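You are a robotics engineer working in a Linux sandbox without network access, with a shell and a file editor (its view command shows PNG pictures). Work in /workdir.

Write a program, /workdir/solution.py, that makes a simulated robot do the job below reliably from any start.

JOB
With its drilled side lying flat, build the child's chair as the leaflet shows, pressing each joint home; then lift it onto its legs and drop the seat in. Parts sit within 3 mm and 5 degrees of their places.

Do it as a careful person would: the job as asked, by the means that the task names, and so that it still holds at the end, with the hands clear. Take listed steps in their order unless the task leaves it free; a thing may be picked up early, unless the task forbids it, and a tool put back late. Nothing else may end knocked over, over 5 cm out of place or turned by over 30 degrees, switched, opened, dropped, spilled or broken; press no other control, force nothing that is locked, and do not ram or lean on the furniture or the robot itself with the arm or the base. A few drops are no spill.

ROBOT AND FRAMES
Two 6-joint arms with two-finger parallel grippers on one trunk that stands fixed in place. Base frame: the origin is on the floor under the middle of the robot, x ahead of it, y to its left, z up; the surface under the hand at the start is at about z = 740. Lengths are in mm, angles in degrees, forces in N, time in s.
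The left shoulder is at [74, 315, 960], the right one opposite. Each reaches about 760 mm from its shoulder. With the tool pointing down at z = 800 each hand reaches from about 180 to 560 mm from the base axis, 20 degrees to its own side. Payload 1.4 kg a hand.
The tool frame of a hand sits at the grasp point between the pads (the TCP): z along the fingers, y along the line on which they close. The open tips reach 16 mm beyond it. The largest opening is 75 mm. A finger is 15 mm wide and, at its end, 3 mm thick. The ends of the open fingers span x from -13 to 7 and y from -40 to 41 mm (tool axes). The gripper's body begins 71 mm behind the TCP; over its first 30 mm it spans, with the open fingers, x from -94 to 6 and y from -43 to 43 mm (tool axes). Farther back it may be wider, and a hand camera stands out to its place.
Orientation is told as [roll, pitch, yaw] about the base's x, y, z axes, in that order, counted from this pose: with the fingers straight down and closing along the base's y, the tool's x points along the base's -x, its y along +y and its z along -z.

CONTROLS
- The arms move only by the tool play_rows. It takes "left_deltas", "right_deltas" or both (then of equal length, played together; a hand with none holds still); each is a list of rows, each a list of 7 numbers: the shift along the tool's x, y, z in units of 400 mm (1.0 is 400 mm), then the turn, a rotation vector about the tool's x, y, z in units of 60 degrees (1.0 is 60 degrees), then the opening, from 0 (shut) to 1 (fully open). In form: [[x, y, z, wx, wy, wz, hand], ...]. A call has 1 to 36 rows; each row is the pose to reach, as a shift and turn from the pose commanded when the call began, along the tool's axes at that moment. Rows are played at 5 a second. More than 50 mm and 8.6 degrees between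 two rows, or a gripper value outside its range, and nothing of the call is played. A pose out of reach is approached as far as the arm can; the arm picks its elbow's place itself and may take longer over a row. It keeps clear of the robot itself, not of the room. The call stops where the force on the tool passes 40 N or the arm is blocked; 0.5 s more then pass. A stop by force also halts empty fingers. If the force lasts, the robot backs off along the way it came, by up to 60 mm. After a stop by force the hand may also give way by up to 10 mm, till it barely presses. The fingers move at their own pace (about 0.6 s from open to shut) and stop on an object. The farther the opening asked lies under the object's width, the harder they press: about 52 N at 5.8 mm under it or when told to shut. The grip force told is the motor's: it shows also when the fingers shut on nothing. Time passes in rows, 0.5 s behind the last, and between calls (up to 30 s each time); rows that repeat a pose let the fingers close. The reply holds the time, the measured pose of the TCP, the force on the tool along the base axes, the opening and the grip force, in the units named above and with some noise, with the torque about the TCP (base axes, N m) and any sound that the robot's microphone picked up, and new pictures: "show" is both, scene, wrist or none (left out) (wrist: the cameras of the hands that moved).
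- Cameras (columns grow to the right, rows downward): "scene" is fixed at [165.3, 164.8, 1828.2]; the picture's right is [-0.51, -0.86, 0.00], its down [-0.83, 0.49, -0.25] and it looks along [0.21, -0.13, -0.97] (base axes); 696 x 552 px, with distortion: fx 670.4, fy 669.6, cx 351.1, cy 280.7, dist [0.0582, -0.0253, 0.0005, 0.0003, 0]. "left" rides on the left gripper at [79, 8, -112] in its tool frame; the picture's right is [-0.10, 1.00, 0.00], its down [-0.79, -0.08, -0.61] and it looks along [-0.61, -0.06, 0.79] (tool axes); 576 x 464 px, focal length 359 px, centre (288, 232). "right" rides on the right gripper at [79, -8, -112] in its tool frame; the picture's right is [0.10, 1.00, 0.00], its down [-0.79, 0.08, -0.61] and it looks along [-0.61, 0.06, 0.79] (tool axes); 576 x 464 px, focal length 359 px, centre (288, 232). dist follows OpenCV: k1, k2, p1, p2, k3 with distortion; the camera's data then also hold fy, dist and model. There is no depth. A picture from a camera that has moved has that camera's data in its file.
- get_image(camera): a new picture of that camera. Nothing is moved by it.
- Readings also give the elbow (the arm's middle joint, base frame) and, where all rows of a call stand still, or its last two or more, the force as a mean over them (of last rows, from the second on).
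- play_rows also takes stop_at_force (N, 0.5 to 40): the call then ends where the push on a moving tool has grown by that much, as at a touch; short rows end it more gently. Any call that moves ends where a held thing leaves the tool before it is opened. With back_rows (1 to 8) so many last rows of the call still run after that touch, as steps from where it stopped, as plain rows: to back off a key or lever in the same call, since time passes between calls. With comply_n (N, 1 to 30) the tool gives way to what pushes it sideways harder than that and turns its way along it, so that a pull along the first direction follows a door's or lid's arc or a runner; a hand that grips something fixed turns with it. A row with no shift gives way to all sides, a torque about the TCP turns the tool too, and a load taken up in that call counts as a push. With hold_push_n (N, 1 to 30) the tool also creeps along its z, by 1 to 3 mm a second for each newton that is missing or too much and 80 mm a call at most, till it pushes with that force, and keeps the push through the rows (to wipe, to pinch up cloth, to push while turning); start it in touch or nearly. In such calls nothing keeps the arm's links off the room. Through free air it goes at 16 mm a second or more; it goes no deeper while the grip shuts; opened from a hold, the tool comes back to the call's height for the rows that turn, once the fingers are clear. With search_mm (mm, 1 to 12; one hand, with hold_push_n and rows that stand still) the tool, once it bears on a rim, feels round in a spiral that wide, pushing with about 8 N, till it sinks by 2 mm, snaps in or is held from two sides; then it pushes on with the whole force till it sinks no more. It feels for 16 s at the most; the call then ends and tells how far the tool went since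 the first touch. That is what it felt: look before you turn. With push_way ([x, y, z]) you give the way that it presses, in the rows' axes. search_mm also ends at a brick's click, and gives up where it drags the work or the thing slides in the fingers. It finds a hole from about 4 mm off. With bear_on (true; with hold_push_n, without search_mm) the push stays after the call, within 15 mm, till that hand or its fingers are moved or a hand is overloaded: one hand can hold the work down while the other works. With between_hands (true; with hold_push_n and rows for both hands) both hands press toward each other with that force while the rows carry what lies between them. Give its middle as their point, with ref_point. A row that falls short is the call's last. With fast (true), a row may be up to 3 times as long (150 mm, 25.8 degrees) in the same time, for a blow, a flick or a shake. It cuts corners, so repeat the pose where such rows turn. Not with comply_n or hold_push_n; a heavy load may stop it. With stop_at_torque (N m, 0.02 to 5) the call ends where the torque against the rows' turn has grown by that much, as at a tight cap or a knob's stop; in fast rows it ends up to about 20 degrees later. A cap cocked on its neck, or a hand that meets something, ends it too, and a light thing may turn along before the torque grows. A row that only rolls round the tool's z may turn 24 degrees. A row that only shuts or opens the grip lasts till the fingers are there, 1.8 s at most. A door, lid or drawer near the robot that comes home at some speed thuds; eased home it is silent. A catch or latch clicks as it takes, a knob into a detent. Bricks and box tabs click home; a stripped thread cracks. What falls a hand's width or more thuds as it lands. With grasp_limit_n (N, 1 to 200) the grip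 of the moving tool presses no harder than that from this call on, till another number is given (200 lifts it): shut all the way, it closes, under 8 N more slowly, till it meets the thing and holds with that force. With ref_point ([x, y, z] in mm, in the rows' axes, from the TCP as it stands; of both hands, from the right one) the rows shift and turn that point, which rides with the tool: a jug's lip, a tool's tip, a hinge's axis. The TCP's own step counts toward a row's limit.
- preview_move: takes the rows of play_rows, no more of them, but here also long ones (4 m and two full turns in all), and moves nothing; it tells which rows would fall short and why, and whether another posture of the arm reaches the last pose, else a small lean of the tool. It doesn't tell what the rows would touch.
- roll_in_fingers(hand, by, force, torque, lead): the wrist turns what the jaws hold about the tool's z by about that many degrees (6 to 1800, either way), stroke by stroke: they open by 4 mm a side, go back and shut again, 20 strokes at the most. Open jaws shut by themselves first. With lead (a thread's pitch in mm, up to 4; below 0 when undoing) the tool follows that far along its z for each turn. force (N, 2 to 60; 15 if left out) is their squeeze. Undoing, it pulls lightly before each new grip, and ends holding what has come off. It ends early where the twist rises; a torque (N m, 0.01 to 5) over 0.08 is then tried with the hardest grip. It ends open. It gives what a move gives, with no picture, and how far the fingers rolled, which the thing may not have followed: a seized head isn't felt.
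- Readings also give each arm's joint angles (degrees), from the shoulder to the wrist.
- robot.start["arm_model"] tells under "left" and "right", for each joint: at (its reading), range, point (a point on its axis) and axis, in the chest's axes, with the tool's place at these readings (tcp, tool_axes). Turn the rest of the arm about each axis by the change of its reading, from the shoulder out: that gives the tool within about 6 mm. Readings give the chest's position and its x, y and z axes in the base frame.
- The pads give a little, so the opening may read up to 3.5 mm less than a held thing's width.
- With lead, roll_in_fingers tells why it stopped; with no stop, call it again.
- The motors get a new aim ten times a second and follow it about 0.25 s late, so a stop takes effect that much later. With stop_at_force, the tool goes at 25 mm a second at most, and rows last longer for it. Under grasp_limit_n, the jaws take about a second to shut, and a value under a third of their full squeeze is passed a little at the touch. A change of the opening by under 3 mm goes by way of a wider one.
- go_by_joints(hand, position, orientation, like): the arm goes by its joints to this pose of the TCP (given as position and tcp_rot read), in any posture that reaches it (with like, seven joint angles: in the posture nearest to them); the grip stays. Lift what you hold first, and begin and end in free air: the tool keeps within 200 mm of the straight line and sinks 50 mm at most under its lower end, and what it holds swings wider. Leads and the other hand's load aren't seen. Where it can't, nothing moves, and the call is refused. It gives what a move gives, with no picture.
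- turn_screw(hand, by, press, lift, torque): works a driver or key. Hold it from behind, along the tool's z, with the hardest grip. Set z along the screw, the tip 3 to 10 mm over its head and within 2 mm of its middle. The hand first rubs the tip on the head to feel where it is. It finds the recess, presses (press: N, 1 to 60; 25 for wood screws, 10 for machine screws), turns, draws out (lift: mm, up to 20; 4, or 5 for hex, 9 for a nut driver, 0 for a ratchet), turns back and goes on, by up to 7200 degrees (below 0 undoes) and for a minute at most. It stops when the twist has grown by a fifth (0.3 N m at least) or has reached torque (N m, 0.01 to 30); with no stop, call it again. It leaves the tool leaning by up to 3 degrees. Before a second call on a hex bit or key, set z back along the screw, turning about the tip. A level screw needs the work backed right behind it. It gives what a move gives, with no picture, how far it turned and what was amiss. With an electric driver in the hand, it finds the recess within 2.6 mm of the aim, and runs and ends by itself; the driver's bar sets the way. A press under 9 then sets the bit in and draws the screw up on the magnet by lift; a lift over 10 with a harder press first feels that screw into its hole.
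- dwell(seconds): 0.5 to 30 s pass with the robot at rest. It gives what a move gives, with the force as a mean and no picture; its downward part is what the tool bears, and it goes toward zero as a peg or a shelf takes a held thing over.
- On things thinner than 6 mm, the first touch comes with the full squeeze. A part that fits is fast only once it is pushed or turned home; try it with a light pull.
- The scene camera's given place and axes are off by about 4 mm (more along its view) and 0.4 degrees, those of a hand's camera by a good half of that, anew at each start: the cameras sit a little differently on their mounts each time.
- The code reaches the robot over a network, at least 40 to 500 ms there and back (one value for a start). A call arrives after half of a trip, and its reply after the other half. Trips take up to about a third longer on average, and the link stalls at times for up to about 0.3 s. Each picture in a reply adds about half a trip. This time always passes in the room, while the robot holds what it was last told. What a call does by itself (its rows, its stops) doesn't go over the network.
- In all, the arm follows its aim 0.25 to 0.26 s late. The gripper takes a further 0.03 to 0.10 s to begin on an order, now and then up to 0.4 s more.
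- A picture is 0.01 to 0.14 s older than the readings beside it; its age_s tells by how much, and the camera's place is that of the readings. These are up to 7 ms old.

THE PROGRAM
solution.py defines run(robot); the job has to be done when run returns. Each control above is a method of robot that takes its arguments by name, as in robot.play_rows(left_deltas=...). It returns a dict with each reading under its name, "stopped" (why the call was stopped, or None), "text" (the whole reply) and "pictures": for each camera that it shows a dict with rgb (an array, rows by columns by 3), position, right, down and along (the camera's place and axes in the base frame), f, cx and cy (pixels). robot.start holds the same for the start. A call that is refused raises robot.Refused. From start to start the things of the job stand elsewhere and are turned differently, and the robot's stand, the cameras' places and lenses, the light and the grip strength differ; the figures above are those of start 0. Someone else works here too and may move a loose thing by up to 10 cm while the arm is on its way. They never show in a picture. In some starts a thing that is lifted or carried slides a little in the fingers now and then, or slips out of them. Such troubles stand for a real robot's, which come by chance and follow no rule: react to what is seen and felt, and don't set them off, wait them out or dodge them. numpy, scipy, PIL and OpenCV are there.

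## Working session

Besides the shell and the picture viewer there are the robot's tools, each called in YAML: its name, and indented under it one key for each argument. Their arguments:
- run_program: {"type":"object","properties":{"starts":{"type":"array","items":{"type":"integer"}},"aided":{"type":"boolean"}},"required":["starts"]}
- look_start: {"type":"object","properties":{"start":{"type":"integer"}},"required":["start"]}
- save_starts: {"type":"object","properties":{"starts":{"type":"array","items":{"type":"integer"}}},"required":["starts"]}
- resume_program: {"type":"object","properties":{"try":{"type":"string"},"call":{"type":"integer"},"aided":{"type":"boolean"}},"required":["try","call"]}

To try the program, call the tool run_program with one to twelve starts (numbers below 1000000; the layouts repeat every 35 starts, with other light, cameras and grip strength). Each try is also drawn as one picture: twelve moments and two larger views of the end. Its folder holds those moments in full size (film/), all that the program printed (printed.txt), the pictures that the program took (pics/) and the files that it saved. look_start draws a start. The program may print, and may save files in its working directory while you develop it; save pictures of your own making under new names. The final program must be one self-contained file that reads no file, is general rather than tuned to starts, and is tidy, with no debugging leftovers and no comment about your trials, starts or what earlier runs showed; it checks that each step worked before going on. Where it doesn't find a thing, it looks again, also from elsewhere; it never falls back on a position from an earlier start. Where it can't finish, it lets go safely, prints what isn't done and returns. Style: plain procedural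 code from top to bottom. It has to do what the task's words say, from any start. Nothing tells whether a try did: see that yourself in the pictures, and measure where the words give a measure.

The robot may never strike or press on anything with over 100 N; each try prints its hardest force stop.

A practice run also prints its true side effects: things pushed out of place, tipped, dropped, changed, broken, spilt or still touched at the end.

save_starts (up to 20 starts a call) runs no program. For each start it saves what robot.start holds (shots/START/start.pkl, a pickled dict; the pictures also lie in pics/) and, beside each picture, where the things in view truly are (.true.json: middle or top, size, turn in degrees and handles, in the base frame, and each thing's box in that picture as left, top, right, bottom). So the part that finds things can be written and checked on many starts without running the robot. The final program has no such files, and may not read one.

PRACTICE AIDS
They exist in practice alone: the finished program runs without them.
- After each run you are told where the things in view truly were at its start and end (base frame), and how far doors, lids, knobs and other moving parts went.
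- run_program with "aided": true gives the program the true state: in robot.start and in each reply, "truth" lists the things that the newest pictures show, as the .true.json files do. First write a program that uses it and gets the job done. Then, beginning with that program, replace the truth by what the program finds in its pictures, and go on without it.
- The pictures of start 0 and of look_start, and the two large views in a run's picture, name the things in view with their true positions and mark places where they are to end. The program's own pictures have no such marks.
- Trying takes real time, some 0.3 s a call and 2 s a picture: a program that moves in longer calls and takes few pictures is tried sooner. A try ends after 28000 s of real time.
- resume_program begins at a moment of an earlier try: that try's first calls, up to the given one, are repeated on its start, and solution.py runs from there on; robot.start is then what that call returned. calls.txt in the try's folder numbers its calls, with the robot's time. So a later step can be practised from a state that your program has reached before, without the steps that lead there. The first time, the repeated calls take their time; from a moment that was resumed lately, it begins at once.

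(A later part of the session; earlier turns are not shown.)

```bash
cd /workdir && sed -n 1001,1450p solution.py
```

```text
    return None


def route(hand, goal):
    arm = ARMS[hand]
    way = find_way(hand, np.clip(arm["q"], LOW, HIGH), goal, obstacles(hand), cargo(hand), arm["burden"], max(arm["gap"], arm["opening"]))
    if way is None:
        raise Mishap(f"the {hand} arm finds no free way")
    return way


# ---------------------------------------------------------------- moving

TREMOR = np.array([0.35, 0.75, -0.8, 0.55, -0.5, 0.55]) * DEG
SETTLING_ROWS = 5
HEARD = {"snap": False, "pop": False}


def rows_along(hand, way, pace):
    """Joint aims along a way, at most pace mm apart at the tool, setting off and arriving gently."""
    fine = np.vstack([joint_line(a, b, 20) for a, b in zip(way, way[1:])])
    poses = [forward(hand, q) for q in fine]
    steps = [max(d, a / DEG * 5.8) for d, a in map(apart, poses, poses[1:])]
    gone = np.r_[0, np.cumsum(np.maximum(steps, np.abs(np.diff(fine, axis=0)).max(1) / DEG * 5))]
    n = int(gone[-1] / pace + min(2.5, gone[-1] / 8)) + 1
    speed = np.minimum(np.minimum(np.arange(n), np.arange(n)[::-1]) + 0.6, 2.5)
    return np.array([np.interp(np.cumsum(speed) / speed.sum() * gone[-1], gone, joint) for joint in fine.T]).T


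def play(robot, aims, show="none", **options):
    """Plays joint aims for one hand or both. Gives the last reply; its "short" tells whether it ended early."""
    for hand in aims:
        if ARMS[hand]["adrift"]:
            reset_aim(robot, hand)
    longest = max(len(rows) for rows in aims.values())
    for first in range(0, longest, 36):
        deltas = {}
        for hand, rows in aims.items():
            arm = ARMS[hand]
            part = [rows[min(k, len(rows) - 1)] for k in range(first, min(first + 36, longest))]
            back = inv(forward(hand, arm["aim"]))
            deltas[hand + "_deltas"] = [(untwist(back @ forward(hand, q)) / spread(400, 60)).tolist() + [arm["opening"] / 75]
                                        for q in part]
            arm["aim"] = part[-1]
        reply = robot.play_rows(show=show if first + 36 >= longest else "none", **deltas, **options)
        take_readings(reply)
        for sound in HEARD:
            HEARD[sound] |= sound in reply["text"]
        reply["short"] = bool(reply["stopped"]) or "out of reach" in reply["text"]
        if reply["short"]:
            for hand in aims:
                ARMS[hand].update(aim=ARMS[hand]["q"] - sag(hand, ARMS[hand]["q"], *ARMS[hand]["burden"]), adrift=True)
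            break
    return reply


def aim_at(hand, q):
    """The aim at which the joints come to rest at these readings, under the hand's burden."""
    return np.clip(q + ARMS[hand]["bias"] - sag(hand, q, *ARMS[hand]["burden"]), LOW + np.array([1, 1, -6, 1, 1, 1]) * DEG, HIGH - DEG)


def has_lost(hand):
    arm = ARMS[hand]
    return arm["holds"] and arm["gap"] < arm["width"] - 3


def feel_hold(hand):
    if has_lost(hand):
        raise Mishap(f"{ARMS[hand]['holds']} has slipped out of the fingers")


def reset_aim(robot, hand):
    """Rows count from the commanded pose, which a stop leaves uncertain; this commands it outright."""
    arm = ARMS[hand]
    T = forward(hand, arm["aim"])
    angles = Rotation.from_matrix(T[:3, :3] @ rot(1, -np.pi)).as_euler("xyz", degrees=True)
    with contextlib.suppress(robot.Refused):
        reply = robot.go_by_joints(hand=hand, position=T[:3, 3].tolist(), orientation=angles.tolist())
        take_readings(reply)
        arm["adrift"] = bool(reply["stopped"])


def in_calls(hand, rows):
    """Cuts aims into calls that end where the load does not overtax the arm, hurrying through where it does."""
    burden = ARMS[hand]["burden"]
    easy = np.array([k + 1 for k, q in enumerate(rows) if overload(hand, q + sag(hand, q, *burden), *burden) < 0.95] + [len(rows)])
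    first = 0
    while first < len(rows):
        last = max(easy[easy > first][0], max(easy[easy <= first + 36], default=0))
        places = np.linspace(first - 1, last - 1, min(last - first, 36) + 1)[1:]
        yield np.array([np.interp(places, np.arange(len(rows)), joint) for joint in np.transpose(rows)]).T
        first = last


def travel(robot, hand, goal, show="none"):
    for _ in range(3):
        way, rows = [ARMS[hand]["q"]] + route(hand, goal), [ARMS[hand]["aim"]]
        pace = 38 / (1 + ARMS[hand]["burden"][1] / 5) if ARMS[hand]["holds"] else 44
        for a, b in zip(way, way[1:]):
            rows.extend(rows_along(hand, rows[-1:] + [aim_at(hand, q) for q in joint_line(a, b, 80)[1:]], pace))
        calls = list(in_calls(hand, rows[1:] + rows[-1:] * SETTLING_ROWS * (show != "none")))
        for call in calls:
            reply = play(robot, {hand: call}, show if call is calls[-1] else "none")
            if reply["short"]:
                break
        else:
            return reply
        feel_hold(hand)
    raise Mishap(f"the {hand} arm is held up on its way")


def park(robot, hand):
    if np.abs(ARMS[hand]["q"] - REST[hand]).max() > 5 * DEG:
        travel(robot, hand, REST[hand])


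def straight(hand, T, pace):
    """Aims that take the tool straight to a pose, by about pace mm a row."""
    A = forward(hand, ARMS[hand]["aim"])
    v = untwist(inv(A) @ forward(hand, aim_at(hand, joints_for(hand, T))))
    n = int((np.linalg.norm(v[:3]) + 200 * np.linalg.norm(v[3:])) / pace) + 2
    return [inverse(hand, A @ twist(v * k / n)) for k in range(1, n + 1)]


def trembling(hand, rows):
    """Adds a dying tremor, which works the joints loose from their friction.
    The seat is held in a posture in which the joints offset one another with other signs."""
    tremor = TREMOR * ((1, 1, 1, -1, -1, -1) if ARMS[hand]["holds"] == "seat" else 1)
    sizes = [1.3] * len(rows) + [1.2, 1.1, 1.0, 0.8, 0]
    rows = rows + rows[-1:] * 5
    return [q + tremor * size * (-1) ** (len(rows) - k) for k, (q, size) in enumerate(zip(rows, sizes))]


def glide(robot, hand, T, show="none", pace=14):
    rows = straight(hand, T, pace)
    return play(robot, {hand: rows + rows[-1:] * (show != "none")}, show)


def ease(robot, hand, T, show="none", learn=0.0, pace=7):
    """Goes straight and exactly to a pose. In free air it may learn from how far off the joints end."""
    goal, learn = joints_for(hand, T), learn * min(1, 0.35 + ARMS[hand]["burden"][1] / 3)
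    reply = play(robot, {hand: trembling(hand, straight(hand, T, pace))}, show)
    if not reply["short"]:
        ARMS[hand]["bias"] = np.clip(ARMS[hand]["bias"] + learn * (goal - ARMS[hand]["q"]), -5 * DEG, 5 * DEG)
    return reply


def stir(robot, hand, T, point, radius):
    """Bears down lightly through a point of the load and feels round a pose in a widening spiral."""
    give = sag(hand, ARMS[hand]["q"], apply(inv(where(hand)), point), 1.8)
    poses = [shift(*rot(2, 0.8 * k)[:, 0] * radius * min(k / 22, (27 - k) / 5)) @ T for k in range(28)]
    play(robot, {hand: trembling(hand, straight(hand, T, 7) + [aim_at(hand, joints_for(hand, P)) + give for P in poses])})


def set_jaws(robot, hand, opening):
    ARMS[hand]["opening"] = min(opening, 75)
    return play(robot, {hand: [ARMS[hand]["aim"]] * 2})


def press(robot, hand, point, force):
    """Presses straight down through a point that the hand or its load already touches, and lets up again."""
    arm = ARMS[hand]
    rest, give = arm["aim"], sag(hand, arm["q"], apply(inv(where(hand)), point), force)
    rows = list(rows_along(hand, [rest, rest + give / max(1, np.abs(give / MOST_GIVE).max())], 25))
    play(robot, {hand: rows + rows[-1:] * 5})
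    felt = arm["force"][2]
    play(robot, {hand: rows_along(hand, [arm["aim"], rest], 30)})
    return felt


# ---------------------------------------------------------------- looking around

JOB = {"setbacks": 0}
SURVEY = (((15, -8, 98, 78, 0, 0), (-30, -20, 112, 80, 0, 0)), ((-20, -15, 105, 80, 0, 0), (-3, -20, 112, 80, 0, 0)),
          ((-50, 0, 90, 75, 0, 0), (-20, 12, 80, 80, 0, 70)), ((-35, 12, 80, 80, 0, 70), (-25, 12, 80, 80, 0, -70)),
          ((-15, 12, 80, 80, 0, -70), (20, -15, 105, 80, 0, 0)), ((60, -25, 85, 70, 0, 0), (45, 5, 85, 75, 0, 0)),
          ((100, -25, 85, 70, 0, 0), (-100, -25, 85, 70, 0, 0)), ((0, -40, 100, 80, 0, 0), (0, -40, 100, 80, 0, 0)))


def picture(robot, camera):
    return make_view(camera, robot.get_image(camera=camera)["pictures"][camera])


def view_in(reply, camera):
    return make_view(camera, reply["pictures"][camera])


def viewpoint(hand, points, distance, way):
    """Joint readings from which a hand's camera sees the points unhindered, looking about along way."""
    target, around, load = np.mean(points, axis=0), obstacles(hand), cargo(hand)
    shapes = [(where(n), THINGS[n]["solids"]) for n in bodies()] + present_arm(PARTNER[hand])
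    for count, stretch, margin in ((700, 1.45, 55), (1500, 1.6, 42), (3000, 1.7, 30)):
        options = []
        for _ in range(count):
            yaw, lean, roll = RANDOM.uniform((-70, -25, -110), (70, 80, 110)) * DEG
            T, far = tool_pose((0, 0, 0), bearing(hand, target) + yaw, lean, roll), distance * RANDOM.uniform(0.95, stretch) ** 2
            sight = T[:3, :3] @ rot(0, RANDOM.uniform(-1, 1) * (55 - margin) * DEG) @ (-0.34, 0, 0.94)
            T[:3, 3] = target - far * sight - T[:3, :3] @ THINGS[hand + " camera"]["T"][:3, 3]
            q = inverse(hand, T)
            if leeway(q) > 6 * DEG:
                cost = np.linalg.norm(sight - way) + np.log(far) + 0.08 * np.abs(q - ARMS[hand]["q"]).sum()
                options.append((cost, T, target - far * sight))
        for _, T, eye in sorted(options, key=lambda option: option[0]):
            q = joints_for(hand, T)
            if clearance(hand, q, around, margin, load) >= margin and (cast(shapes, eye, points - eye)[0] > 0.93).mean() > 0.6:
                return q
    return None


def downward(yaw, dip):
    return np.array([np.cos(yaw) * np.cos(dip), np.sin(yaw) * np.cos(dip), -np.sin(dip)])


def look_at(robot, hand, points, distance, swerve=0.0, dip=55 * DEG):
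    """Takes a hand's camera to where it sees the points. Gives the view, or None."""
    points = np.atleast_2d(points)
    q = viewpoint(hand, points, distance, downward(bearing(hand, points[0]) + swerve, dip))
    return None if q is None else view_in(travel(robot, hand, q, "wrist"), hand)


def discover(views, name, solids, rests, turn, allowed):
    """Enters a thing where the views show it, unless it is known already."""
    if name not in bodies():
        put(name, np.eye(4), np.zeros(6), solids=solids)
        T = best_fit(views, name, rests, turn, allowed)
        if T is None:
            THINGS[name]["lost"] = True
        else:
            put(name, T, lying(6, 1.5))
    return name in bodies()


def convex(mask):
    image = np.zeros(mask.shape, np.uint8)
    cv2.fillConvexPoly(image, cv2.convexHull(cv2.findNonZero(mask.astype(np.uint8))), 1)
    return image > 0


def calibrate(replies, names):
    """Learns from the wrist pictures of earlier replies, beginning with those that show the most of these things."""
    shots = []
    for reply, hand in itertools.product(replies, SIDE):
        take_readings(reply)
        view = view_in(reply, hand)
        if THINGS[hand + " camera"].get("sighted", 0) < 3:
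            THINGS[hand + " camera"]["sighted"] = THINGS[hand + " camera"].get("sighted", 0) + sight_fingers(view)
        shots.append((outline(view, names)["weight"].sum(), reply, view))
    for _, reply, view in sorted(shots, key=lambda shot: -shot[0]):
        take_readings(reply)
        view["shares"] = track(view, names)
    take_readings(replies[-1])
    return [view for _, _, view in shots]


def plug_marks(views, name):
    """How pale a frame is at its holes: plugs show on the side that has none."""
    pale = []
    for view in views:
        seen, pixels = in_picture(view, apply(inv(view["T"]) @ where(name), np.c_[HOLES, np.full(6, 9)][None]))
        pale.extend(sample(view["kinds"], pixels)[seen & (sample(view["hidden"].astype(np.uint8), pixels) == 0), PALE])
    return np.mean(pale)


def enter_dowels(views):
    """The tray is nearly square: its dowels tell which way it lies."""
    def wood(T):
        masks = [silhouette(view, [(T @ shift(x, y, 25), DOWEL) for x, y in SOCKETS]) & ~view["hidden"] for view in views]
        return sum((view["kinds"][..., 3] * mask).sum() for view, mask in zip(views, masks)) / sum(m.sum() for m in masks)

    put("tray", max((where("tray") @ S for S in turns(4)[:2]), key=wood), lying(3, 1))
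    for k, (x, y) in enumerate(SOCKETS):
        put(f"dowel {k}", shift(x, y, 25), spread(0.3, 0.5), "tray", DOWEL)


def enter_room(mat):
    """Notes the table's near edge and fences off the wall behind it and all beyond the parts that is not bare mat."""
    parts = grown(footprint([(where(n), THINGS[n]["solids"]) for n in parts_known()]), 22)
    free = ~grown(~grown(mat | parts, 8), 8)
    JOB["table"], JOB["edge"] = convex(mat), GRID[np.argmax(mat.sum(1) > 40), 0, 0]
    first = np.searchsorted(GRID[:, 0, 0], JOB["edge"] + 150)
    ends = GRID[first + np.argmin(np.vstack([free[first:-1], np.zeros(free.shape[1], bool)]), axis=0), 0, 0]
    strips = [(ends[k:k + 10].min(), GRID[0, k, 1]) for k in range(0, len(ends), 10) if ends[k:k + 10].min() > JOB["edge"] + 160]
    runs = [np.array(list(run)).T for _, run in itertools.groupby(strips, lambda strip: (strip[0] // 30, strip[1] // 140))]
    wall = GRID[mat.sum(1) > 40, 0, 0][-1] - 10
    fence = [box((wall, wall + 300), 1200, (TABLE, 2000))]
    fence += [box((x.min(), wall), (y[0], y[-1] + 20), (TABLE, 1000)) for x, y in runs if x.min() < wall - 10]
    used, foreign = GRID[0, parts.any(0), 1], GRID[0, ~free[first - 40:first + 80].all(0), 1]
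    fence += [box((JOB["edge"], wall), y, (TABLE, TABLE + 70))
              for y in ((-900, max(foreign[foreign < used[0]], default=-760)), (min(foreign[foreign > used[-1]], default=660), 900))]
    put("room", np.eye(4), np.zeros(6), solids=fence)


def digest(start, replies):
    """Finds all parts, and the errors of the arms, from the pictures of the survey.
    A large part whose outline most views do not bear out is sought anew."""
    views = [merged_scene([start] + replies)]
    for _ in range(3):
        table = convex(mat_map(views))
        large = [name for name, solids, height in (("seat", SEAT, 69), ("lower", FRAME, 9), ("upper", FRAME, 9))
                 if discover(views, name, solids, [S @ shift(0, 0, TABLE + height) for S in turns(8)], np.pi / 4, table)]
        if not large:
            raise Mishap("no part of the chair is in sight")
        views[0]["shares"] = track(views[0], large)
        views[1:] = calibrate(replies, large)
        for name in large:
            THINGS[name]["lost"] = sum(view["shares"].get(name, 0.5) - 0.5 for view in views) <= 0
        if sum(name in bodies() for name in large) == 3:
            break
    table = convex(mat_map(views))
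    discover([v for v in views if v["camera"] != "right"], "tray", TRAY, [shift(0, 0, TABLE)], np.pi / 2, table)
    for k in (4, 5, 0, 1, 2, 3):
        rest = pose(rot(1, np.pi / 2), (0, 0, TABLE + RAIL_WIDTHS[k] / 2))
        discover([v for v in views if v["camera"] != "left"], f"rail {k}", RAILS[RAIL_WIDTHS[k]], [rest], np.pi, table)
    rails = [name for name in bodies() if name.startswith("rail")]
    if rails:
        track(views[0], rails)
        calibrate(replies, rails)
    return views


def survey(robot):
    """Looks at the table from several sides, and from further ones if something is missing."""
    begin_belief(robot.start)
    for offset in (0, 12, -12):
        replies = []
        for joints in SURVEY:
            rows = {hand: list(rows_along(hand, [ARMS[hand]["aim"], (q + offset * np.eye(6)[0]) * DEG], 44))
                    for hand, q in zip(SIDE, joints)}
            replies.append(play(robot, {hand: aims + aims[-1:] * SETTLING_ROWS for hand, aims in rows.items()}, "both"))
        views = digest(robot.start, replies)
        missing = [name for name, thing in THINGS.items() if thing["lost"]]
        if not missing:
            break
    else:
        raise Mishap("not found: " + ", ".join(missing))
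    conclude(views)


def conclude(views):
    if plug_marks(views, "lower") > plug_marks(views, "upper"):
        THINGS["lower"], THINGS["upper"] = THINGS["upper"], THINGS["lower"]
    for k in range(6):
        relabel(f"rail {k}", pose(rot(0, np.pi * (where(f"rail {k}")[0, 2] > 0))))
    enter_dowels([view for view in views if view["camera"] == "left"])
    enter_room(mat_map(views))
    put("seat stand", where("seat"), np.zeros(6), solids=SEAT_STAND)


def sees(view, name):
    """Whether a view shows a thing, a part fixed to it or the holder of a dowel about where it is expected."""
    shares = track(view)
    if is_dowel(name) and shares.get(THINGS[name]["parent"], 0) >= 0.5:
        return True
    return shares.get(name, max((share for part, share in shares.items() if rides_on(part, name)), default=0)) >= 0.5


def shows_ends(view, name):
    """Whether a view bears out the ends of a rail; its sides look the same after a shift along it."""
    line = outline(view, [name])
    across = np.abs(line["along"] @ view["T"][:3, :3].T @ where(name)[:3, 2]) < 0.5
    if across.sum() < 4:
        return False
    offsets, found = find_edges(view, line["pixels"][across], line["normals"][across], line["kind"][across], 3)
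    return np.mean(found & (np.abs(offsets) < 1.5)) >= 0.5


def look_from_above(robot, point, distance, swerve=0.0):
    """A view of a point from the nearer hand that can have one."""
    for hand in sorted(SIDE, key=lambda hand: np.linalg.norm(point - shoulder(hand))):
        park(robot, PARTNER[hand])
        view = look_at(robot, hand, point + 20 * UP, distance, swerve, 65 * DEG)
        if view:
            return view
    return picture(robot, "scene")


def ways_to_lie(name):
    """The poses in which a thing may rest, how far it may be turned from these, and its symmetries."""
    solids = THINGS[name]["solids"]
    if solids is DOWEL or name.startswith("rail"):
        rests = [pose(rot(1, np.pi / 2)) @ S for S in turns(4)[:2]] if name.startswith("rail") else [pose(rot(1, np.pi / 2)), np.eye(4)]
        return ([shift(0, 0, TABLE - apply(T, solids[0]["corners"])[:, 2].min()) @ T for T in rests], np.pi,
                [S @ pose(rot(0, flip)) for S in turns(4 if solids is RAILS[18] else 1) for flip in (0, np.pi)])
    if solids is TRAY:
        return [shift(0, 0, TABLE)], np.pi / 2, turns(4)
    return [S @ shift(0, 0, TABLE + (69 if solids is SEAT else 9)) for S in turns(8)], np.pi / 4, turns(1)


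def find_again(robot, name, scene):
    """Looks for a loose thing, first about where it was, then all over the table and on top of other things."""
    last, (rests, turn, symmetries) = where(name), ways_to_lie(name)
    views, allowed = [scene], grown(JOB["table"], 20)
    for radius, swerve in ((160, 0), (300, 0.8), (1500, -0.8)):
        views.append(look_from_above(robot, last[:3, 3], 300, swerve))
        track(views[-1])
        tilt = (radius > 160 or JOB["setbacks"] > 2) and not is_dowel(name) and name not in ("lower", "tray")
        T = best_fit(views, name, rests, turn, allowed & (np.linalg.norm(GRID - last[:2, 3], axis=2) < radius), tilt)
        if T is not None:
            put(name, min((T @ S for S in symmetries), key=lambda T: apart(T, last)[1]), spread(4, 3) if tilt else lying(4, 2))
            found = sees(look_from_above(robot, T[:3, 3], 230, -swerve), name)
            if found:
                return
            allowed &= np.linalg.norm(GRID - T[:2, 3], axis=2) > 15
            THINGS[name]["lost"] = True


def find_chair(robot, scene):
    """Looks for the built chair. One that has fallen from a height, or is not found as it was, may lie on any side."""
    views, rests = [scene], ways_to_fall(where("lower"))
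    fallen = apart(rests[0], where("lower"))[0] > 100
    for swerve, count in ((0, 0), (0.8, 1), (-0.8, None)):
        fits = [best_slide(views, rests[0], 160)] + [best_slide(views, rest, 300) for rest in rests[:None if fallen else count]]
        put("lower", max(fits, key=lambda fit: fit[0])[1], lying(5, 2))
        views.append(look_from_above(robot, apply(where("lower"), (0, 0, 119)), 300, swerve))
        THINGS["lower"]["lost"] = not sees(views[-1], "lower")
        if not THINGS["lower"]["lost"]:
            return
    raise Mishap("the chair is not found")


def review(robot):
    """Looks over the table with the arms out of the way, and finds what is no longer where it was."""
    for hand in SIDE:
        park(robot, hand)
    loose = [name for name in parts_known() if THINGS[name]["parent"] is None]
    for name in loose:
        loosen(name, lying(3, 1))
    scene = picture(robot, "scene")
    shares = track(scene)
    for name in loose:
        THINGS[name]["lost"] = THINGS[name]["suspect"] or shares.get(name, 1) < 0.5
    for name in sorted((name for name in THINGS if THINGS[name]["lost"]), key=lambda name: -THINGS[name]["solids"][0]["radius"]):
        if name == THINGS["upper"]["parent"]:
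            find_chair(robot, scene)
        else:
            find_again(robot, name, scene)


# ---------------------------------------------------------------- choosing a grasp

WOOD = 5.4e-6
SPARE, LEAST_SPARE = 17, 9
NO_PLAN = {"cost": np.inf}
ALONG_PADS = np.array([1, 0, 1, 0, 1, 0])
SLIDE = spread((2.5, 0.3, 2.5), (0.5, 1.5, 0.5))


def cheapest_first(options):
    return sorted((option for option in options if option[0] < np.inf), key=lambda option: option[0])
```

```bash
cd /workdir && sed -n 1451,1980p solution.py
```

```text
def strain(hand, T, centre=None, weight=0):
    """A cost that grows as a pose, with a weight at a centre in the tool's frame, nears the end of the arm's reach."""
    q = inverse(hand, inv(THINGS[hand + " base"]["T"]) @ T) - BELIEF["mean"][ARMS[hand]["at"]][:6]
    free = leeway(q)
    if weight > 2 and free > 0:
        if overload(hand, q, centre, weight) > 1 or wrench(hand, q, centre, weight) > 200:
            return np.inf
        free = min(free, leeway(q - sag(hand, q, centre, weight)) + 2 * DEG)
    return np.inf if free < 3 * DEG else max(0, 1 - free / (25 * DEG)) ** 2


def crowding(hand, T, around, opening):
    """A cost that grows as the arm comes near the obstacles."""
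    room = clearance(hand, joints_for(hand, T), around, 22, opening=opening)
    return np.inf if room < 8 else 2 * (1 - room / 22) ** 2


def exits(T):
    """Directions along the pads in which open fingers may leave a grasp: back along the tool, or more upward."""
    upward = UP - T[2, 1] * T[:3, 1]
    ways = np.array([up * upward - (1 - up) * T[:3, 2] for up in (0, 0.3, 0.6, 0.9)])
    return ways / np.linalg.norm(ways, axis=1)[:, None]


def drawn_back(hand, T):
    """A pose within reach to which the hand can leave a grasp, or None."""
    return next((P for P in (shift(*way * 50) @ T for way in exits(T)) if strain(hand, P) < 1), None)


def way_out(hand, T, around, opening):
    options = []
    for k, way in enumerate(exits(T)):
        poses = [shift(*way * s) @ T for s in np.linspace(0, 50, 5)[1:]]
        costs = [min(strain(hand, P) + 4 * crowding(hand, P, around, opening), 20) for P in poses]
        options.append((0.1 * k + np.mean(costs), way))
    return cheapest_first(options)[0][1]


def clear_of_arm(hand, name, T, tool):
    links = arm_shapes(hand, inverse(hand, tool), 0)[1:4]
    return gap_between(placed(links), placed([(T @ S, solids) for S, solids in cargo(name)]), 20) >= 20


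def choose(hands, name, grasps, stations, rises):
    """The best way to hold a thing at each of several stations and to raise it there. A grasp is a cost,
    a tool pose in the thing's frame and a width; a station lists costs and poses that would do for the thing."""
    options, load, (centre, weight) = [], placed(cargo(name)), heft(name)
    for hand, (cost, G, width) in itertools.product(hands, grasps):
        ranked, cost = [], cost + 0.5 * JOB["setbacks"] * RANDOM.random()
        for station, rise in zip(stations, np.broadcast_to(rises, len(stations))):
            reached = []
            for c, T in cheapest_first((c + strain(hand, T @ G), T) for c, T in station):
                tools = [T @ G, shift(0, 0, rise) @ T @ G, drawn_back(hand, T @ G)]
                c += strain(hand, tools[1], apply(inv(G), centre), weight)
                reached.append((np.inf if tools[2] is None else c, T, tools))
            ranked.append(cheapest_first(reached))
            if not ranked[-1]:
                break
        else:
            if gap_between(placed([(G, LINKS[6])]), load, 8) >= 8 and gap_between(placed(fingers(G, width + SPARE)), load, 5) >= 5:
                options += [(cost + risk + sum(poses[0][0] for poses in ranked), ranked,
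                             {"name": name, "hand": hand, "G": G, "width": width, "spare": spare, "poses": []})
                            for risk, spare in ((0, SPARE), (1.5, LEAST_SPARE))]
    best, around = NO_PLAN, {hand: obstacles(hand, name, parked=True) for hand in hands}
    for bound, ranked, plan in cheapest_first(options):
        for poses in ranked:
            bound -= poses[0][0]
            least, chosen = best["cost"] - bound, None
            for cost, T, tools in poses:
                for P, share in zip(tools, (1, 0.5, 0.5)):
                    if cost < least:
                        cost += share * crowding(plan["hand"], P, around[plan["hand"]], plan["width"] + plan["spare"])
                if cost < least and clear_of_arm(plan["hand"], name, T, tools[0]):
                    least, chosen = cost, T
            if chosen is None:
                break
            bound += least
            plan["poses"].append(chosen)
        else:
            best = dict(plan, cost=bound)
    return best


def headroom(hand, T, burden):
    """How far to raise a load from the table: 40 mm, unless the wrist comes to its end before."""
    return next((z for z in range(40, 20, -4) if strain(hand, shift(0, 0, z) @ T, *burden) < np.inf), 20)


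def has_way(plan):
    """Whether the arm has a free way from a plan's second station to the first with the thing, and on to its rest without."""
    name, hand, G = plan["name"], plan["hand"], plan["G"]
    (centre, weight), end = heft(name), plan["poses"][0]
    burden = apply(inv(G), centre), weight
    start, goal = (joints_for(hand, shift(0, 0, headroom(hand, T @ G, burden)) @ T @ G) for T in plan["poses"][:2])
    if not find_way(hand, start, goal, obstacles(hand, name, parked=True), [(inv(G) @ S, solids) for S, solids in cargo(name)],
                    burden, plan["width"]):
        return False
    around = obstacles(hand, name, parked=True, more=[(end @ S, solids) for S, solids in cargo(name)])
    opening = plan["width"] + plan["spare"]
    start = joints_for(hand, shift(*way_out(hand, end @ G, around, opening) * 50) @ end @ G)
    return bool(find_way(hand, np.clip(start, LOW, HIGH), REST[hand], around, [], NO_BURDEN, opening))


def heft(carrier):
    """The centre of mass and the weight of the wood that rides on a hand or a part."""
    pieces = [(apply(T, s["middle"]), np.ptp(s["corners"], axis=0).prod() * WOOD) for T, solids in cargo(carrier) for s in solids]
    if not pieces:
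        raise Mishap(f"{carrier} is not found")
    centres, weights = zip(*pieces)
    return np.average(centres, axis=0, weights=weights), sum(weights)


def on_table(points, margin):
    ring = np.array([S[:2, 0] * margin for S in turns(8)])
    cells = np.clip((points[:, None, :2] + ring - GRID[0, 0]) / 2, 0, np.array(GRID.shape[:2]) - 1).astype(int)
    return JOB["table"][tuple(cells.T)].all()


def free_spots(name, spots, gap):
    """Those of the poses at which a thing rests safely on the table, this far from all else and with nothing over it."""
    around, load, centre = obstacles("right", name, parked=True), cargo(name), heft(name)[0]
    for T in spots:
        if on_table(apply(T, [centre]), 50) and all(
                gap_between(placed([(shift(0, 0, z) @ T @ S, s) for S, s in load]), around, gap) >= gap for z in (0, 45)):
            yield T


# ---------------------------------------------------------------- handling


def support_of(name):
    """The thing on the table that carries this one."""
    while THINGS[name]["parent"] in THINGS:
        name = THINGS[name]["parent"]
    return name


def missed(name):
    THINGS[support_of(name)]["suspect"] = True
    return Mishap(f"{name} is not where it was")


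def grasp(robot, plan):
    """Takes hold of a thing as planned. Gives the hand."""
    def placed_by(view, required=True):
        """Whether, after this view, it is known well enough where the thing lies."""
        if not sees(view, name) and required:
            raise missed(name)
        if name.startswith("rail") and THINGS[name]["parent"] is None and not shows_ends(view, name):
            return False
        return doubt(name, hand, apply(where(name), G[:3, 3])).max() <= 2

    if plan is NO_PLAN:
        raise Mishap("no arm gets at the part")
    name, hand, G, width = (plan[key] for key in ("name", "hand", "G", "width"))
    arm = ARMS[hand]
    park(robot, PARTNER[hand])
    arm.update(opening=min(width + plan["spare"], 75), spare=plan["spare"])
    way = way_out(hand, where(name) @ G, obstacles(hand, parked=True), arm["opening"])
    reply = travel(robot, hand, joints_for(hand, shift(*way * 50) @ where(name) @ G), "wrist")
    loosen(support_of(name), lying(3, 1))
    sure = placed_by(view_in(reply, hand))
    sure |= placed_by(view_in(ease(robot, hand, shift(*way * min(3 * width, 38)) @ where(name) @ G, "wrist", 0.8), hand))
    if not sure and not placed_by(picture(robot, "scene"), False) and not JOB["setbacks"]:
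        THINGS[support_of(name)]["suspect"] = True
        raise Mishap(f"too little of {name} is in sight")
    for _ in range(3):
        ease(robot, hand, where(name) @ G, learn=0.4)
        if not 1.2 + width / 20 < apart(where(hand), where(name) @ G)[0] < 7:
            break
    if apart(where(hand), where(name) @ G)[0] > 5:
        raise missed(name)
    set_jaws(robot, hand, 0)
    if not width - 4.5 < arm["gap"] < width + 3:
        if is_dowel(name) and arm["gap"] < 3 and JOB["setbacks"]:
            attach(name, None)
        raise missed(name)
    arm.update({"holds": name, "width": arm["gap"], "empty bias": arm["bias"], "source": (THINGS[name]["parent"], THINGS[name]["T"])})
    attach(name, hand)
    loosen(name, spread((0.4, 1.2, 0.4), 1.5), where(hand))
    return hand


def is_heavy(hand):
    return ARMS[hand]["burden"][1] > 1.5


def settle(hand, G):
    """The pads bring a light thing to their middle and turn it flat against themselves."""
    name = ARMS[hand]["holds"]
    put(name, twist(untwist(THINGS[name]["T"] @ G) * ALONG_PADS) @ inv(G), np.zeros(6), hand)
    loosen(name, spread((1.5, 0.1, 1.5), (0.2, 1.5, 0.2)), where(hand))


def check_hold(hand, view):
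    """Feels whether the hand still holds its thing, and sees how that sits in the fingers.
    Whether a dowel has slid shows only from the side."""
    name = ARMS[hand]["holds"]
    feel_hold(hand)
    shares = track(view)
    if shares.get(name, 1) < 0.6 and (not is_dowel(name) or view["camera"] == PARTNER[hand]):
        cov, was, fits = BELIEF["cov"].copy(), THINGS[name]["T"], []
        loosen(name, spread((6, 0.5, 6), (2, 7, 2)) * (1 if is_heavy(hand) else ALONG_PADS), where(hand))
        for turn in (0, 12, -12, 24, -24, 36, -36) if view["camera"] == PARTNER[hand] else (0,):
            THINGS[name]["T"] = pose(rot(1, turn * DEG)) @ was
            fits.append((best_match(view, [name])[2].get(name, 0) - 0.25 * bool(turn), THINGS[name]["T"]))
            if fits[-1][0] > 0.7:
                break
        share, THINGS[name]["T"] = max(fits, key=lambda fit: fit[0])
        if share > shares[name] + 0.2:
            return track(view)
        BELIEF["cov"], THINGS[name]["T"] = cov, was
    return shares


def lift(robot, hand, height):
    """Raises what a hand holds, drawing it out first if something overhangs it."""
    name = ARMS[hand]["holds"]
    ARMS[hand]["burden"], gripped = heft(hand), inv(THINGS[name]["T"])[:3, 3]
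    if ARMS[hand]["source"][0] is None and not rides_on("upper", "lower"):
        draws = [shift(way * s, 0, 2) for s in range(0, 80, 8) for way in (-1, 1)]
        clear = next(free_spots(name, [D @ where(name) for D in draws], 5), where(name))
        if apart(clear, where(name))[0] > 5:
            ease(robot, hand, clear @ inv(THINGS[name]["T"]))
    check_hold(hand, view_in(glide(robot, hand, shift(0, 0, height) @ where(hand), "wrist", 8), hand))
    if ARMS[hand]["burden"][1] > 6 and apply(THINGS[name]["T"], gripped)[2] > 6:
        raise Mishap("the chair has slid toward the fingertips")


def release(robot, hand, onto, spare=None, way=None):
    """Lets go of a thing that now rests on another, or on the table, and draws back."""
    arm = ARMS[hand]
    name, heavy = arm["holds"], is_heavy(hand)
    attach(name, onto)
    arm.update(holds=None, burden=NO_BURDEN, bias=arm["empty bias"])
    if heavy:
        ease(robot, hand, where(hand))
    set_jaws(robot, hand, arm["width"] + (spare or arm["spare"] + 1))
    loosen(name, spread(1, 1))
    return draw_back(robot, hand, way)


def draw_back(robot, hand, way=None):
    if way is None:
        way = way_out(hand, where(hand), obstacles(hand, parked=True), ARMS[hand]["opening"])
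    return glide(robot, hand, shift(*way * 50) @ where(hand), "wrist", 9)


def holding_at(hand, base, S):
    """The tool's pose at which what it holds has the pose S in the frame of base."""
    return where(base) @ S @ inv(THINGS[ARMS[hand]["holds"]]["T"])


def offsets(name, base, S, points):
    """How far points of a thing are from where the pose S in the frame of base has them."""
    return apply(inv(where(base)) @ where(name), points) - apply(S, points)


def watch(robot, hand, points, swerve=0.0):
    """A view of points of what a hand holds, from the other hand if that can have one."""
    points = apply(where(ARMS[hand]["holds"]), points)
    return look_at(robot, PARTNER[hand], points, 190 + np.ptp(points, axis=0).max() / 2, swerve, 35 * DEG) or picture(robot, "scene")


def bring_near(robot, hand, base, S, watched=None):
    """Carries what a hand holds to the pose S in the frame of base. Gives the camera that watches these points of it.
    A dowel is watched only if it looks amiss."""
    name, watcher = ARMS[hand]["holds"], None
    reply = travel(robot, hand, joints_for(hand, holding_at(hand, base, S)), "wrist")
    loosen(name, SLIDE * (0.3 if is_dowel(name) else 1), where(hand))
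    loosen(support_of(base), lying(3, 1))
    shares = check_hold(hand, view_in(reply, hand))
    if is_dowel(name) and shares.get(name, 1) < 0.45:
        loosen(name, SLIDE, where(hand))
        watched = [(0, 0, -20)]
    if watched is not None:
        view = watch(robot, hand, watched)
        watcher = view["camera"]
        shares.update(check_hold(hand, view))
    if shares.get(base, 1) < 0.4:
        raise missed(base)
    return watcher


def line_up(robot, hand, base, S, tips, watcher, axes=(0, 1)):
    """Moves what a hand holds till its points tips are seen where the pose S has them, along these axes of base.
    Tells whether they are near enough."""
    name = ARMS[hand]["holds"]
    for k in range(5):
        if leeway(joints_for(hand, holding_at(hand, base, S))) < -3 * DEG:
            raise Mishap(f"the {hand} arm cannot bring {name} to its place")
        reply = ease(robot, hand, holding_at(hand, base, S), "wrist", 0.7)
        feel_hold(hand)
        track(view_in(reply, hand))
        if watcher:
            check_hold(hand, picture(robot, watcher))
        off = np.linalg.norm(offsets(name, base, S, tips)[:, axes], axis=1).max()
        if off < 0.9 + 0.15 * k:
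            break
    return off < 3.5 and doubt(name, base, apply(where(name), tips[0]))[:2].max() < 4


def mate(robot, hand, base, S, tips, depth, watched=None):
    """Lowers what a hand holds to the pose S in the frame of base. Its points tips engage this far above that."""
    def sink(height):
        ease(robot, hand, holding_at(hand, base, shift(0, 0, height) @ S), pace=5)
        return offsets(name, base, S, tips)[:, 2].mean()

    def astray():
        """Whether it has gone down beside its place."""
        if watcher and np.linalg.norm(offsets(name, base, S, tips)[:, :2].mean(0)) > 3.5:
            loosen(support_of(base), lying(3, 1))
            check_hold(hand, picture(robot, watcher))
        return np.linalg.norm(offsets(name, base, S, tips)[:, :2].mean(0)) > 8

    name = ARMS[hand]["holds"]
    watcher = bring_near(robot, hand, base, shift(0, 0, depth + 22) @ S, watched)
    for attempt in range(4):
        if attempt:
            glide(robot, hand, holding_at(hand, base, shift(0, 0, depth + 10) @ S))
            loosen(name, SLIDE, where(hand))
            loosen(support_of(base), lying(3, 1))
            view = watch(robot, hand, tips if watched is None else watched, (0, 0.6, -0.6)[attempt - 1])
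            watcher = view["camera"]
            check_hold(hand, view)
        if not line_up(robot, hand, base, shift(0, 0, depth + 5) @ S, tips, watcher):
            continue
        left = sink(depth - 10)
        if left > depth - 3:
            touching = holding_at(hand, base, shift(0, 0, min(left, depth + 3) - 1.5) @ S)
            stir(robot, hand, touching, apply(where(name), tips).mean(0), 4.5 + attempt)
            left = sink(depth - 10)
        for height in (-2, -5):
            if 2 < left < depth - 1.5:
                left = sink(max(height, left - 18))
        if left < depth - 9 and not astray():
            return
    raise Mishap(f"{name} does not go home")


def snap_home(robot, hand, point, forces):
    """Presses harder and harder till a joint is heard to snap."""
    for force in forces:
        if not HEARD["snap"]:
            press(robot, hand, point, force)
    return HEARD["snap"]


def set_down(robot, hand, T):
    """Lays what a hand holds on the table at the pose T."""
    name = ARMS[hand]["holds"]
    height = headroom(hand, holding_at(hand, None, T), ARMS[hand]["burden"])
    reply = travel(robot, hand, joints_for(hand, holding_at(hand, None, shift(0, 0, height) @ T)), "wrist")
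    loosen(name, spread((2.5, 0.3, 2.5), 2), where(hand))
    check_hold(hand, view_in(reply, hand))
    ease(robot, hand, holding_at(hand, None, shift(0, 0, 20) @ T), learn=0.7)
    ease(robot, hand, holding_at(hand, None, T))
    if np.dot(apart(where(name), T), (1, 150)) > 35:
        raise Mishap(f"{name} does not come down on the table")
    reply = release(robot, hand, None)
    put(name, T, lying(4, 2))
    if not sees(view_in(reply, hand), name):
        raise missed(name)


def carry(robot, plan):
    """Takes a thing from its plan's second station to the first, on the table."""
    hand = grasp(robot, plan)
    lift(robot, hand, headroom(hand, where(hand), heft(hand)))
    set_down(robot, hand, plan["poses"][0])


def lay_handier(robot, name, spots, plan_laying, plan_from, gain=0.8):
    """Lays a thing at the one of these spots from which it is best taken further, if that is enough of a gain."""
    layings = (plan_laying(name, spot) for spot in spots)
    layings = list(itertools.islice((plan for plan in layings if plan is not NO_PLAN), 70))
    least = min((plan["cost"] for plan in layings), default=0)
    then = plan_from([(0.5 * (plan["cost"] - least), plan["poses"][0]) for plan in layings])
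    if then["cost"] < plan_from([(0, where(name))])["cost"] - gain:
        laying = min(layings, key=lambda plan: apart(plan["poses"][0], then["poses"][1])[0])
        if name.startswith("rail") or has_way(laying):
            carry(robot, laying)


# ---------------------------------------------------------------- the drilled side


def frame_grasps():
    """Grasps from above, across the pale rail or a leg of a side frame, about where it balances."""
    spots = [(abs(y + 23) / 30, (-28, y, 1), np.pi / 2, 36) for y in (-38, -23, -8)] + [(0.5, (-64, y, 1), 0, 28) for y in (-96, 96)]
    return [(cost + abs(lean) / 150, tool_pose(point, yaw + flip, lean * DEG) @ shift(0, 0, -10), width)
            for cost, point, yaw, width in spots for flip in (0, np.pi) for lean in range(-50, 51, 10)]


def awkwardness(T):
    """Nothing if the arms reach all joints of a side frame at this pose."""
    far = np.linalg.norm((apply(T, (*HOLES[5], 0)) - shoulder("right"))[:2])
    near = max(380, JOB["edge"] + 140)
    return max(0, far - 555) / 30 + max(0, near - T[0, 3]) / 12 + max(0, T[0, 3] - 430) / 20 + max(0, abs(heading(T)) / DEG - 8) / 6


def lay_out_side(robot):
    """Brings the drilled side, feet first, to where the arms reach all its holes."""
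    while awkwardness(where("lower")) > 0.5:
        now = where("lower")
        spots = [pose(rot(2, yaw * DEG), (x, now[1, 3] + y, TABLE + 9))
                 for x in range(380, 441, 12) for y in range(-48, 49, 8) for yaw in (0, 3, -3, 7, -7, 12, -12, 18, -18, 25, -25)]
        spots = list(free_spots("lower", [T for T in spots if awkwardness(T) < awkwardness(now) - 0.4], 9))
        station = [(awkwardness(T) + abs(heading(T)) + cost, T)
                   for cost, some in ((0, free_spots("lower", spots, 20)), (0.4, spots)) for T in some]
        plan = choose(SIDE, "lower", frame_grasps(), [station, [(0, now)]], 40)
        if plan is NO_PLAN:
            return
        carry(robot, plan)


# ---------------------------------------------------------------- dowels


def rail_place(k):
    return shift(*HOLES[k], 119)


def socket(k, top):
    """The part that has a hole, a dowel's pose in it, and its depth."""
    return (f"rail {k}", shift(0, 0, 104), 26) if top else ("lower", shift(*HOLES[k], 15), 14)


def dowel_in(hole):
    base, S, _ = hole
    return next((name for name in bodies() if is_dowel(name) and THINGS[name]["parent"] == base
                 and apart(THINGS[name]["T"], S)[0] < 20), None)


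def dowel_grasps(source):
    """Grasps near the top of a dowel, and the poses that it may be taken to have. Of a lying one, x points down."""
    if source[2, 2] > 0.7:
        return ([(abs(lean - 25) / 60, tool_pose((0, 0, 18), 0, lean * DEG) @ shift(0, 0, -8), 8) for lean in range(-5, 66, 10)],
                [source @ S for S in turns(24)])
    tools = [tool_pose((0, 0, 0), 0, lean * DEG) for lean in range(45, 96, 10)]
    level = pose(rot(2, np.arctan2(source[1, 2], source[0, 2])) @ rot(1, np.pi / 2), source[:3, 3])
    return [(0, shift(*(2.5, 0, 12) - apply(G, (7, 0, 16))) @ G, 8) for G in tools], [level, level @ pose(rot(0, np.pi))]


def plan_dowel(name, source, hole):
    grasps, sources = dowel_grasps(source)
    plans = []
    for hand in SIDE:
        stations = [[(0.3 * abs(wrapped(heading(T) - bearing(hand, T[:3, 3]))) * T[2, 2], T) for T in poses]
                    for poses in (sources, [where(hole[0]) @ hole[1] @ S for S in turns(24)])]
        plans.append(choose([hand], name, grasps, stations, 48))
    return min(plans, key=lambda plan: plan["cost"])


def check_standing(robot, name, nearer, view):
    """Makes sure that a dowel or a rail shows where it was stood, in this view or from elsewhere."""
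    shares = [track(view).get(name, -1)]
    for hand, swerve, dip in ((nearer, 0.5, 45), (PARTNER[nearer], 0, 30), (nearer, -0.6, 30)):
        if max(shares) < 0.45:
            park(robot, PARTNER[hand])
            other = look_at(robot, hand, apply(where(name), (0, 0, 14 if is_dowel(name) else 110)), 170, swerve, dip * DEG)
            shares.append(track(other).get(name, -1) if other else -1)
    if 0 <= max(shares) < 0.45:
        attach(name, None)
        raise missed(name)


def move_dowel(robot, name, hole):
    base, _, depth = hole
    plan = plan_dowel(name, where(name), hole)
    if plan is NO_PLAN:
        raise Mishap(f"no arm can take {name} to its hole")
    relabel(name, inv(where(name)) @ plan["poses"][0])
    S = inv(where(base)) @ plan["poses"][1]
    hand = grasp(robot, plan)
    lift(robot, hand, 45)
    mate(robot, hand, base, S, [(0, 0, -20)], depth)
    press(robot, hand, where(name)[:3, 3], 8)
    reply = release(robot, hand, base)
    put(name, S, spread(0.3, 0.5), base)
    loosen("lower", lying(2.5, 0.8))
    check_standing(robot, name, hand, view_in(reply, hand))


def fit_dowel(robot, k, top):
    """Puts a dowel in a hole; one that no arm can take there goes by way of another hole."""
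    hole = socket(k, top)
    if dowel_in(hole):
        return
    spare = [name for name in bodies() if is_dowel(name) and THINGS[name]["parent"] in ("tray", None)]
    if not spare:
        raise Mishap("a dowel is missing")
    name = min(spare, key=lambda name: (THINGS[name]["parent"] == "tray", where(name)[0, 3] + where(name)[1, 3] / 10))
    direct = plan_dowel(name, where(name), hole)["cost"]
    if direct > 1.8:
        stops = [socket(j, top) for j in range(6) if j != k and not dowel_in(socket(j, top))]
        relays = cheapest_first((max(plan_dowel(name, where(name), stop)["cost"],
                                     plan_dowel(name, where(stop[0]) @ stop[1], hole)["cost"]), stop) for stop in stops)
        if relays and relays[0][0] < direct - 0.6:
            move_dowel(robot, name, relays[0][1])
    move_dowel(robot, name, hole)


# ---------------------------------------------------------------- rails


def rail_grasps(name, heights, leans):
    """Grasps across a lying rail. The leans are those of the tool once the rail stands."""
    half = THINGS[name]["solids"][0]["corners"].max(0)
    flat = int(abs(where(name)[2, 1]) > 0.7)
    return [(abs(z) / 400, turns(4)[flat] @ tool_pose((min(0, half[flat] - 20), 0, z), 0, lean * DEG, roll), 2 * half[1 - flat])
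            for z in heights for lean in leans for roll in (0, np.pi)]


def either_way(T, cost=0.0):
    return [(cost, T @ S) for S in turns(2)]


def plan_squaring(k, T, share=1.0):
    """Takes a rail that stands at the pose T by its top and turns it by this share of the way into line."""
    grasps = [(abs(lean) / 100 + 0.1 * (n % 2), tool_pose((0, 0, 102), n * np.pi / 2, lean * DEG), (18, RAIL_WIDTHS[k])[n % 2])
              for n in range(4) for lean in range(-60, 71, 10)]
    place = where("lower") @ rail_place(k)
    yaw = heading(inv(place) @ T)
    ends = [(0.2 * abs(turn), place @ pose(rot(2, yaw + share * turn))) for turn in wrapped(np.array([0, np.pi]) - yaw)]
    return choose(SIDE, f"rail {k}", grasps, [[(0, T)], ends], 0)


def plan_standing(k, sources):
```

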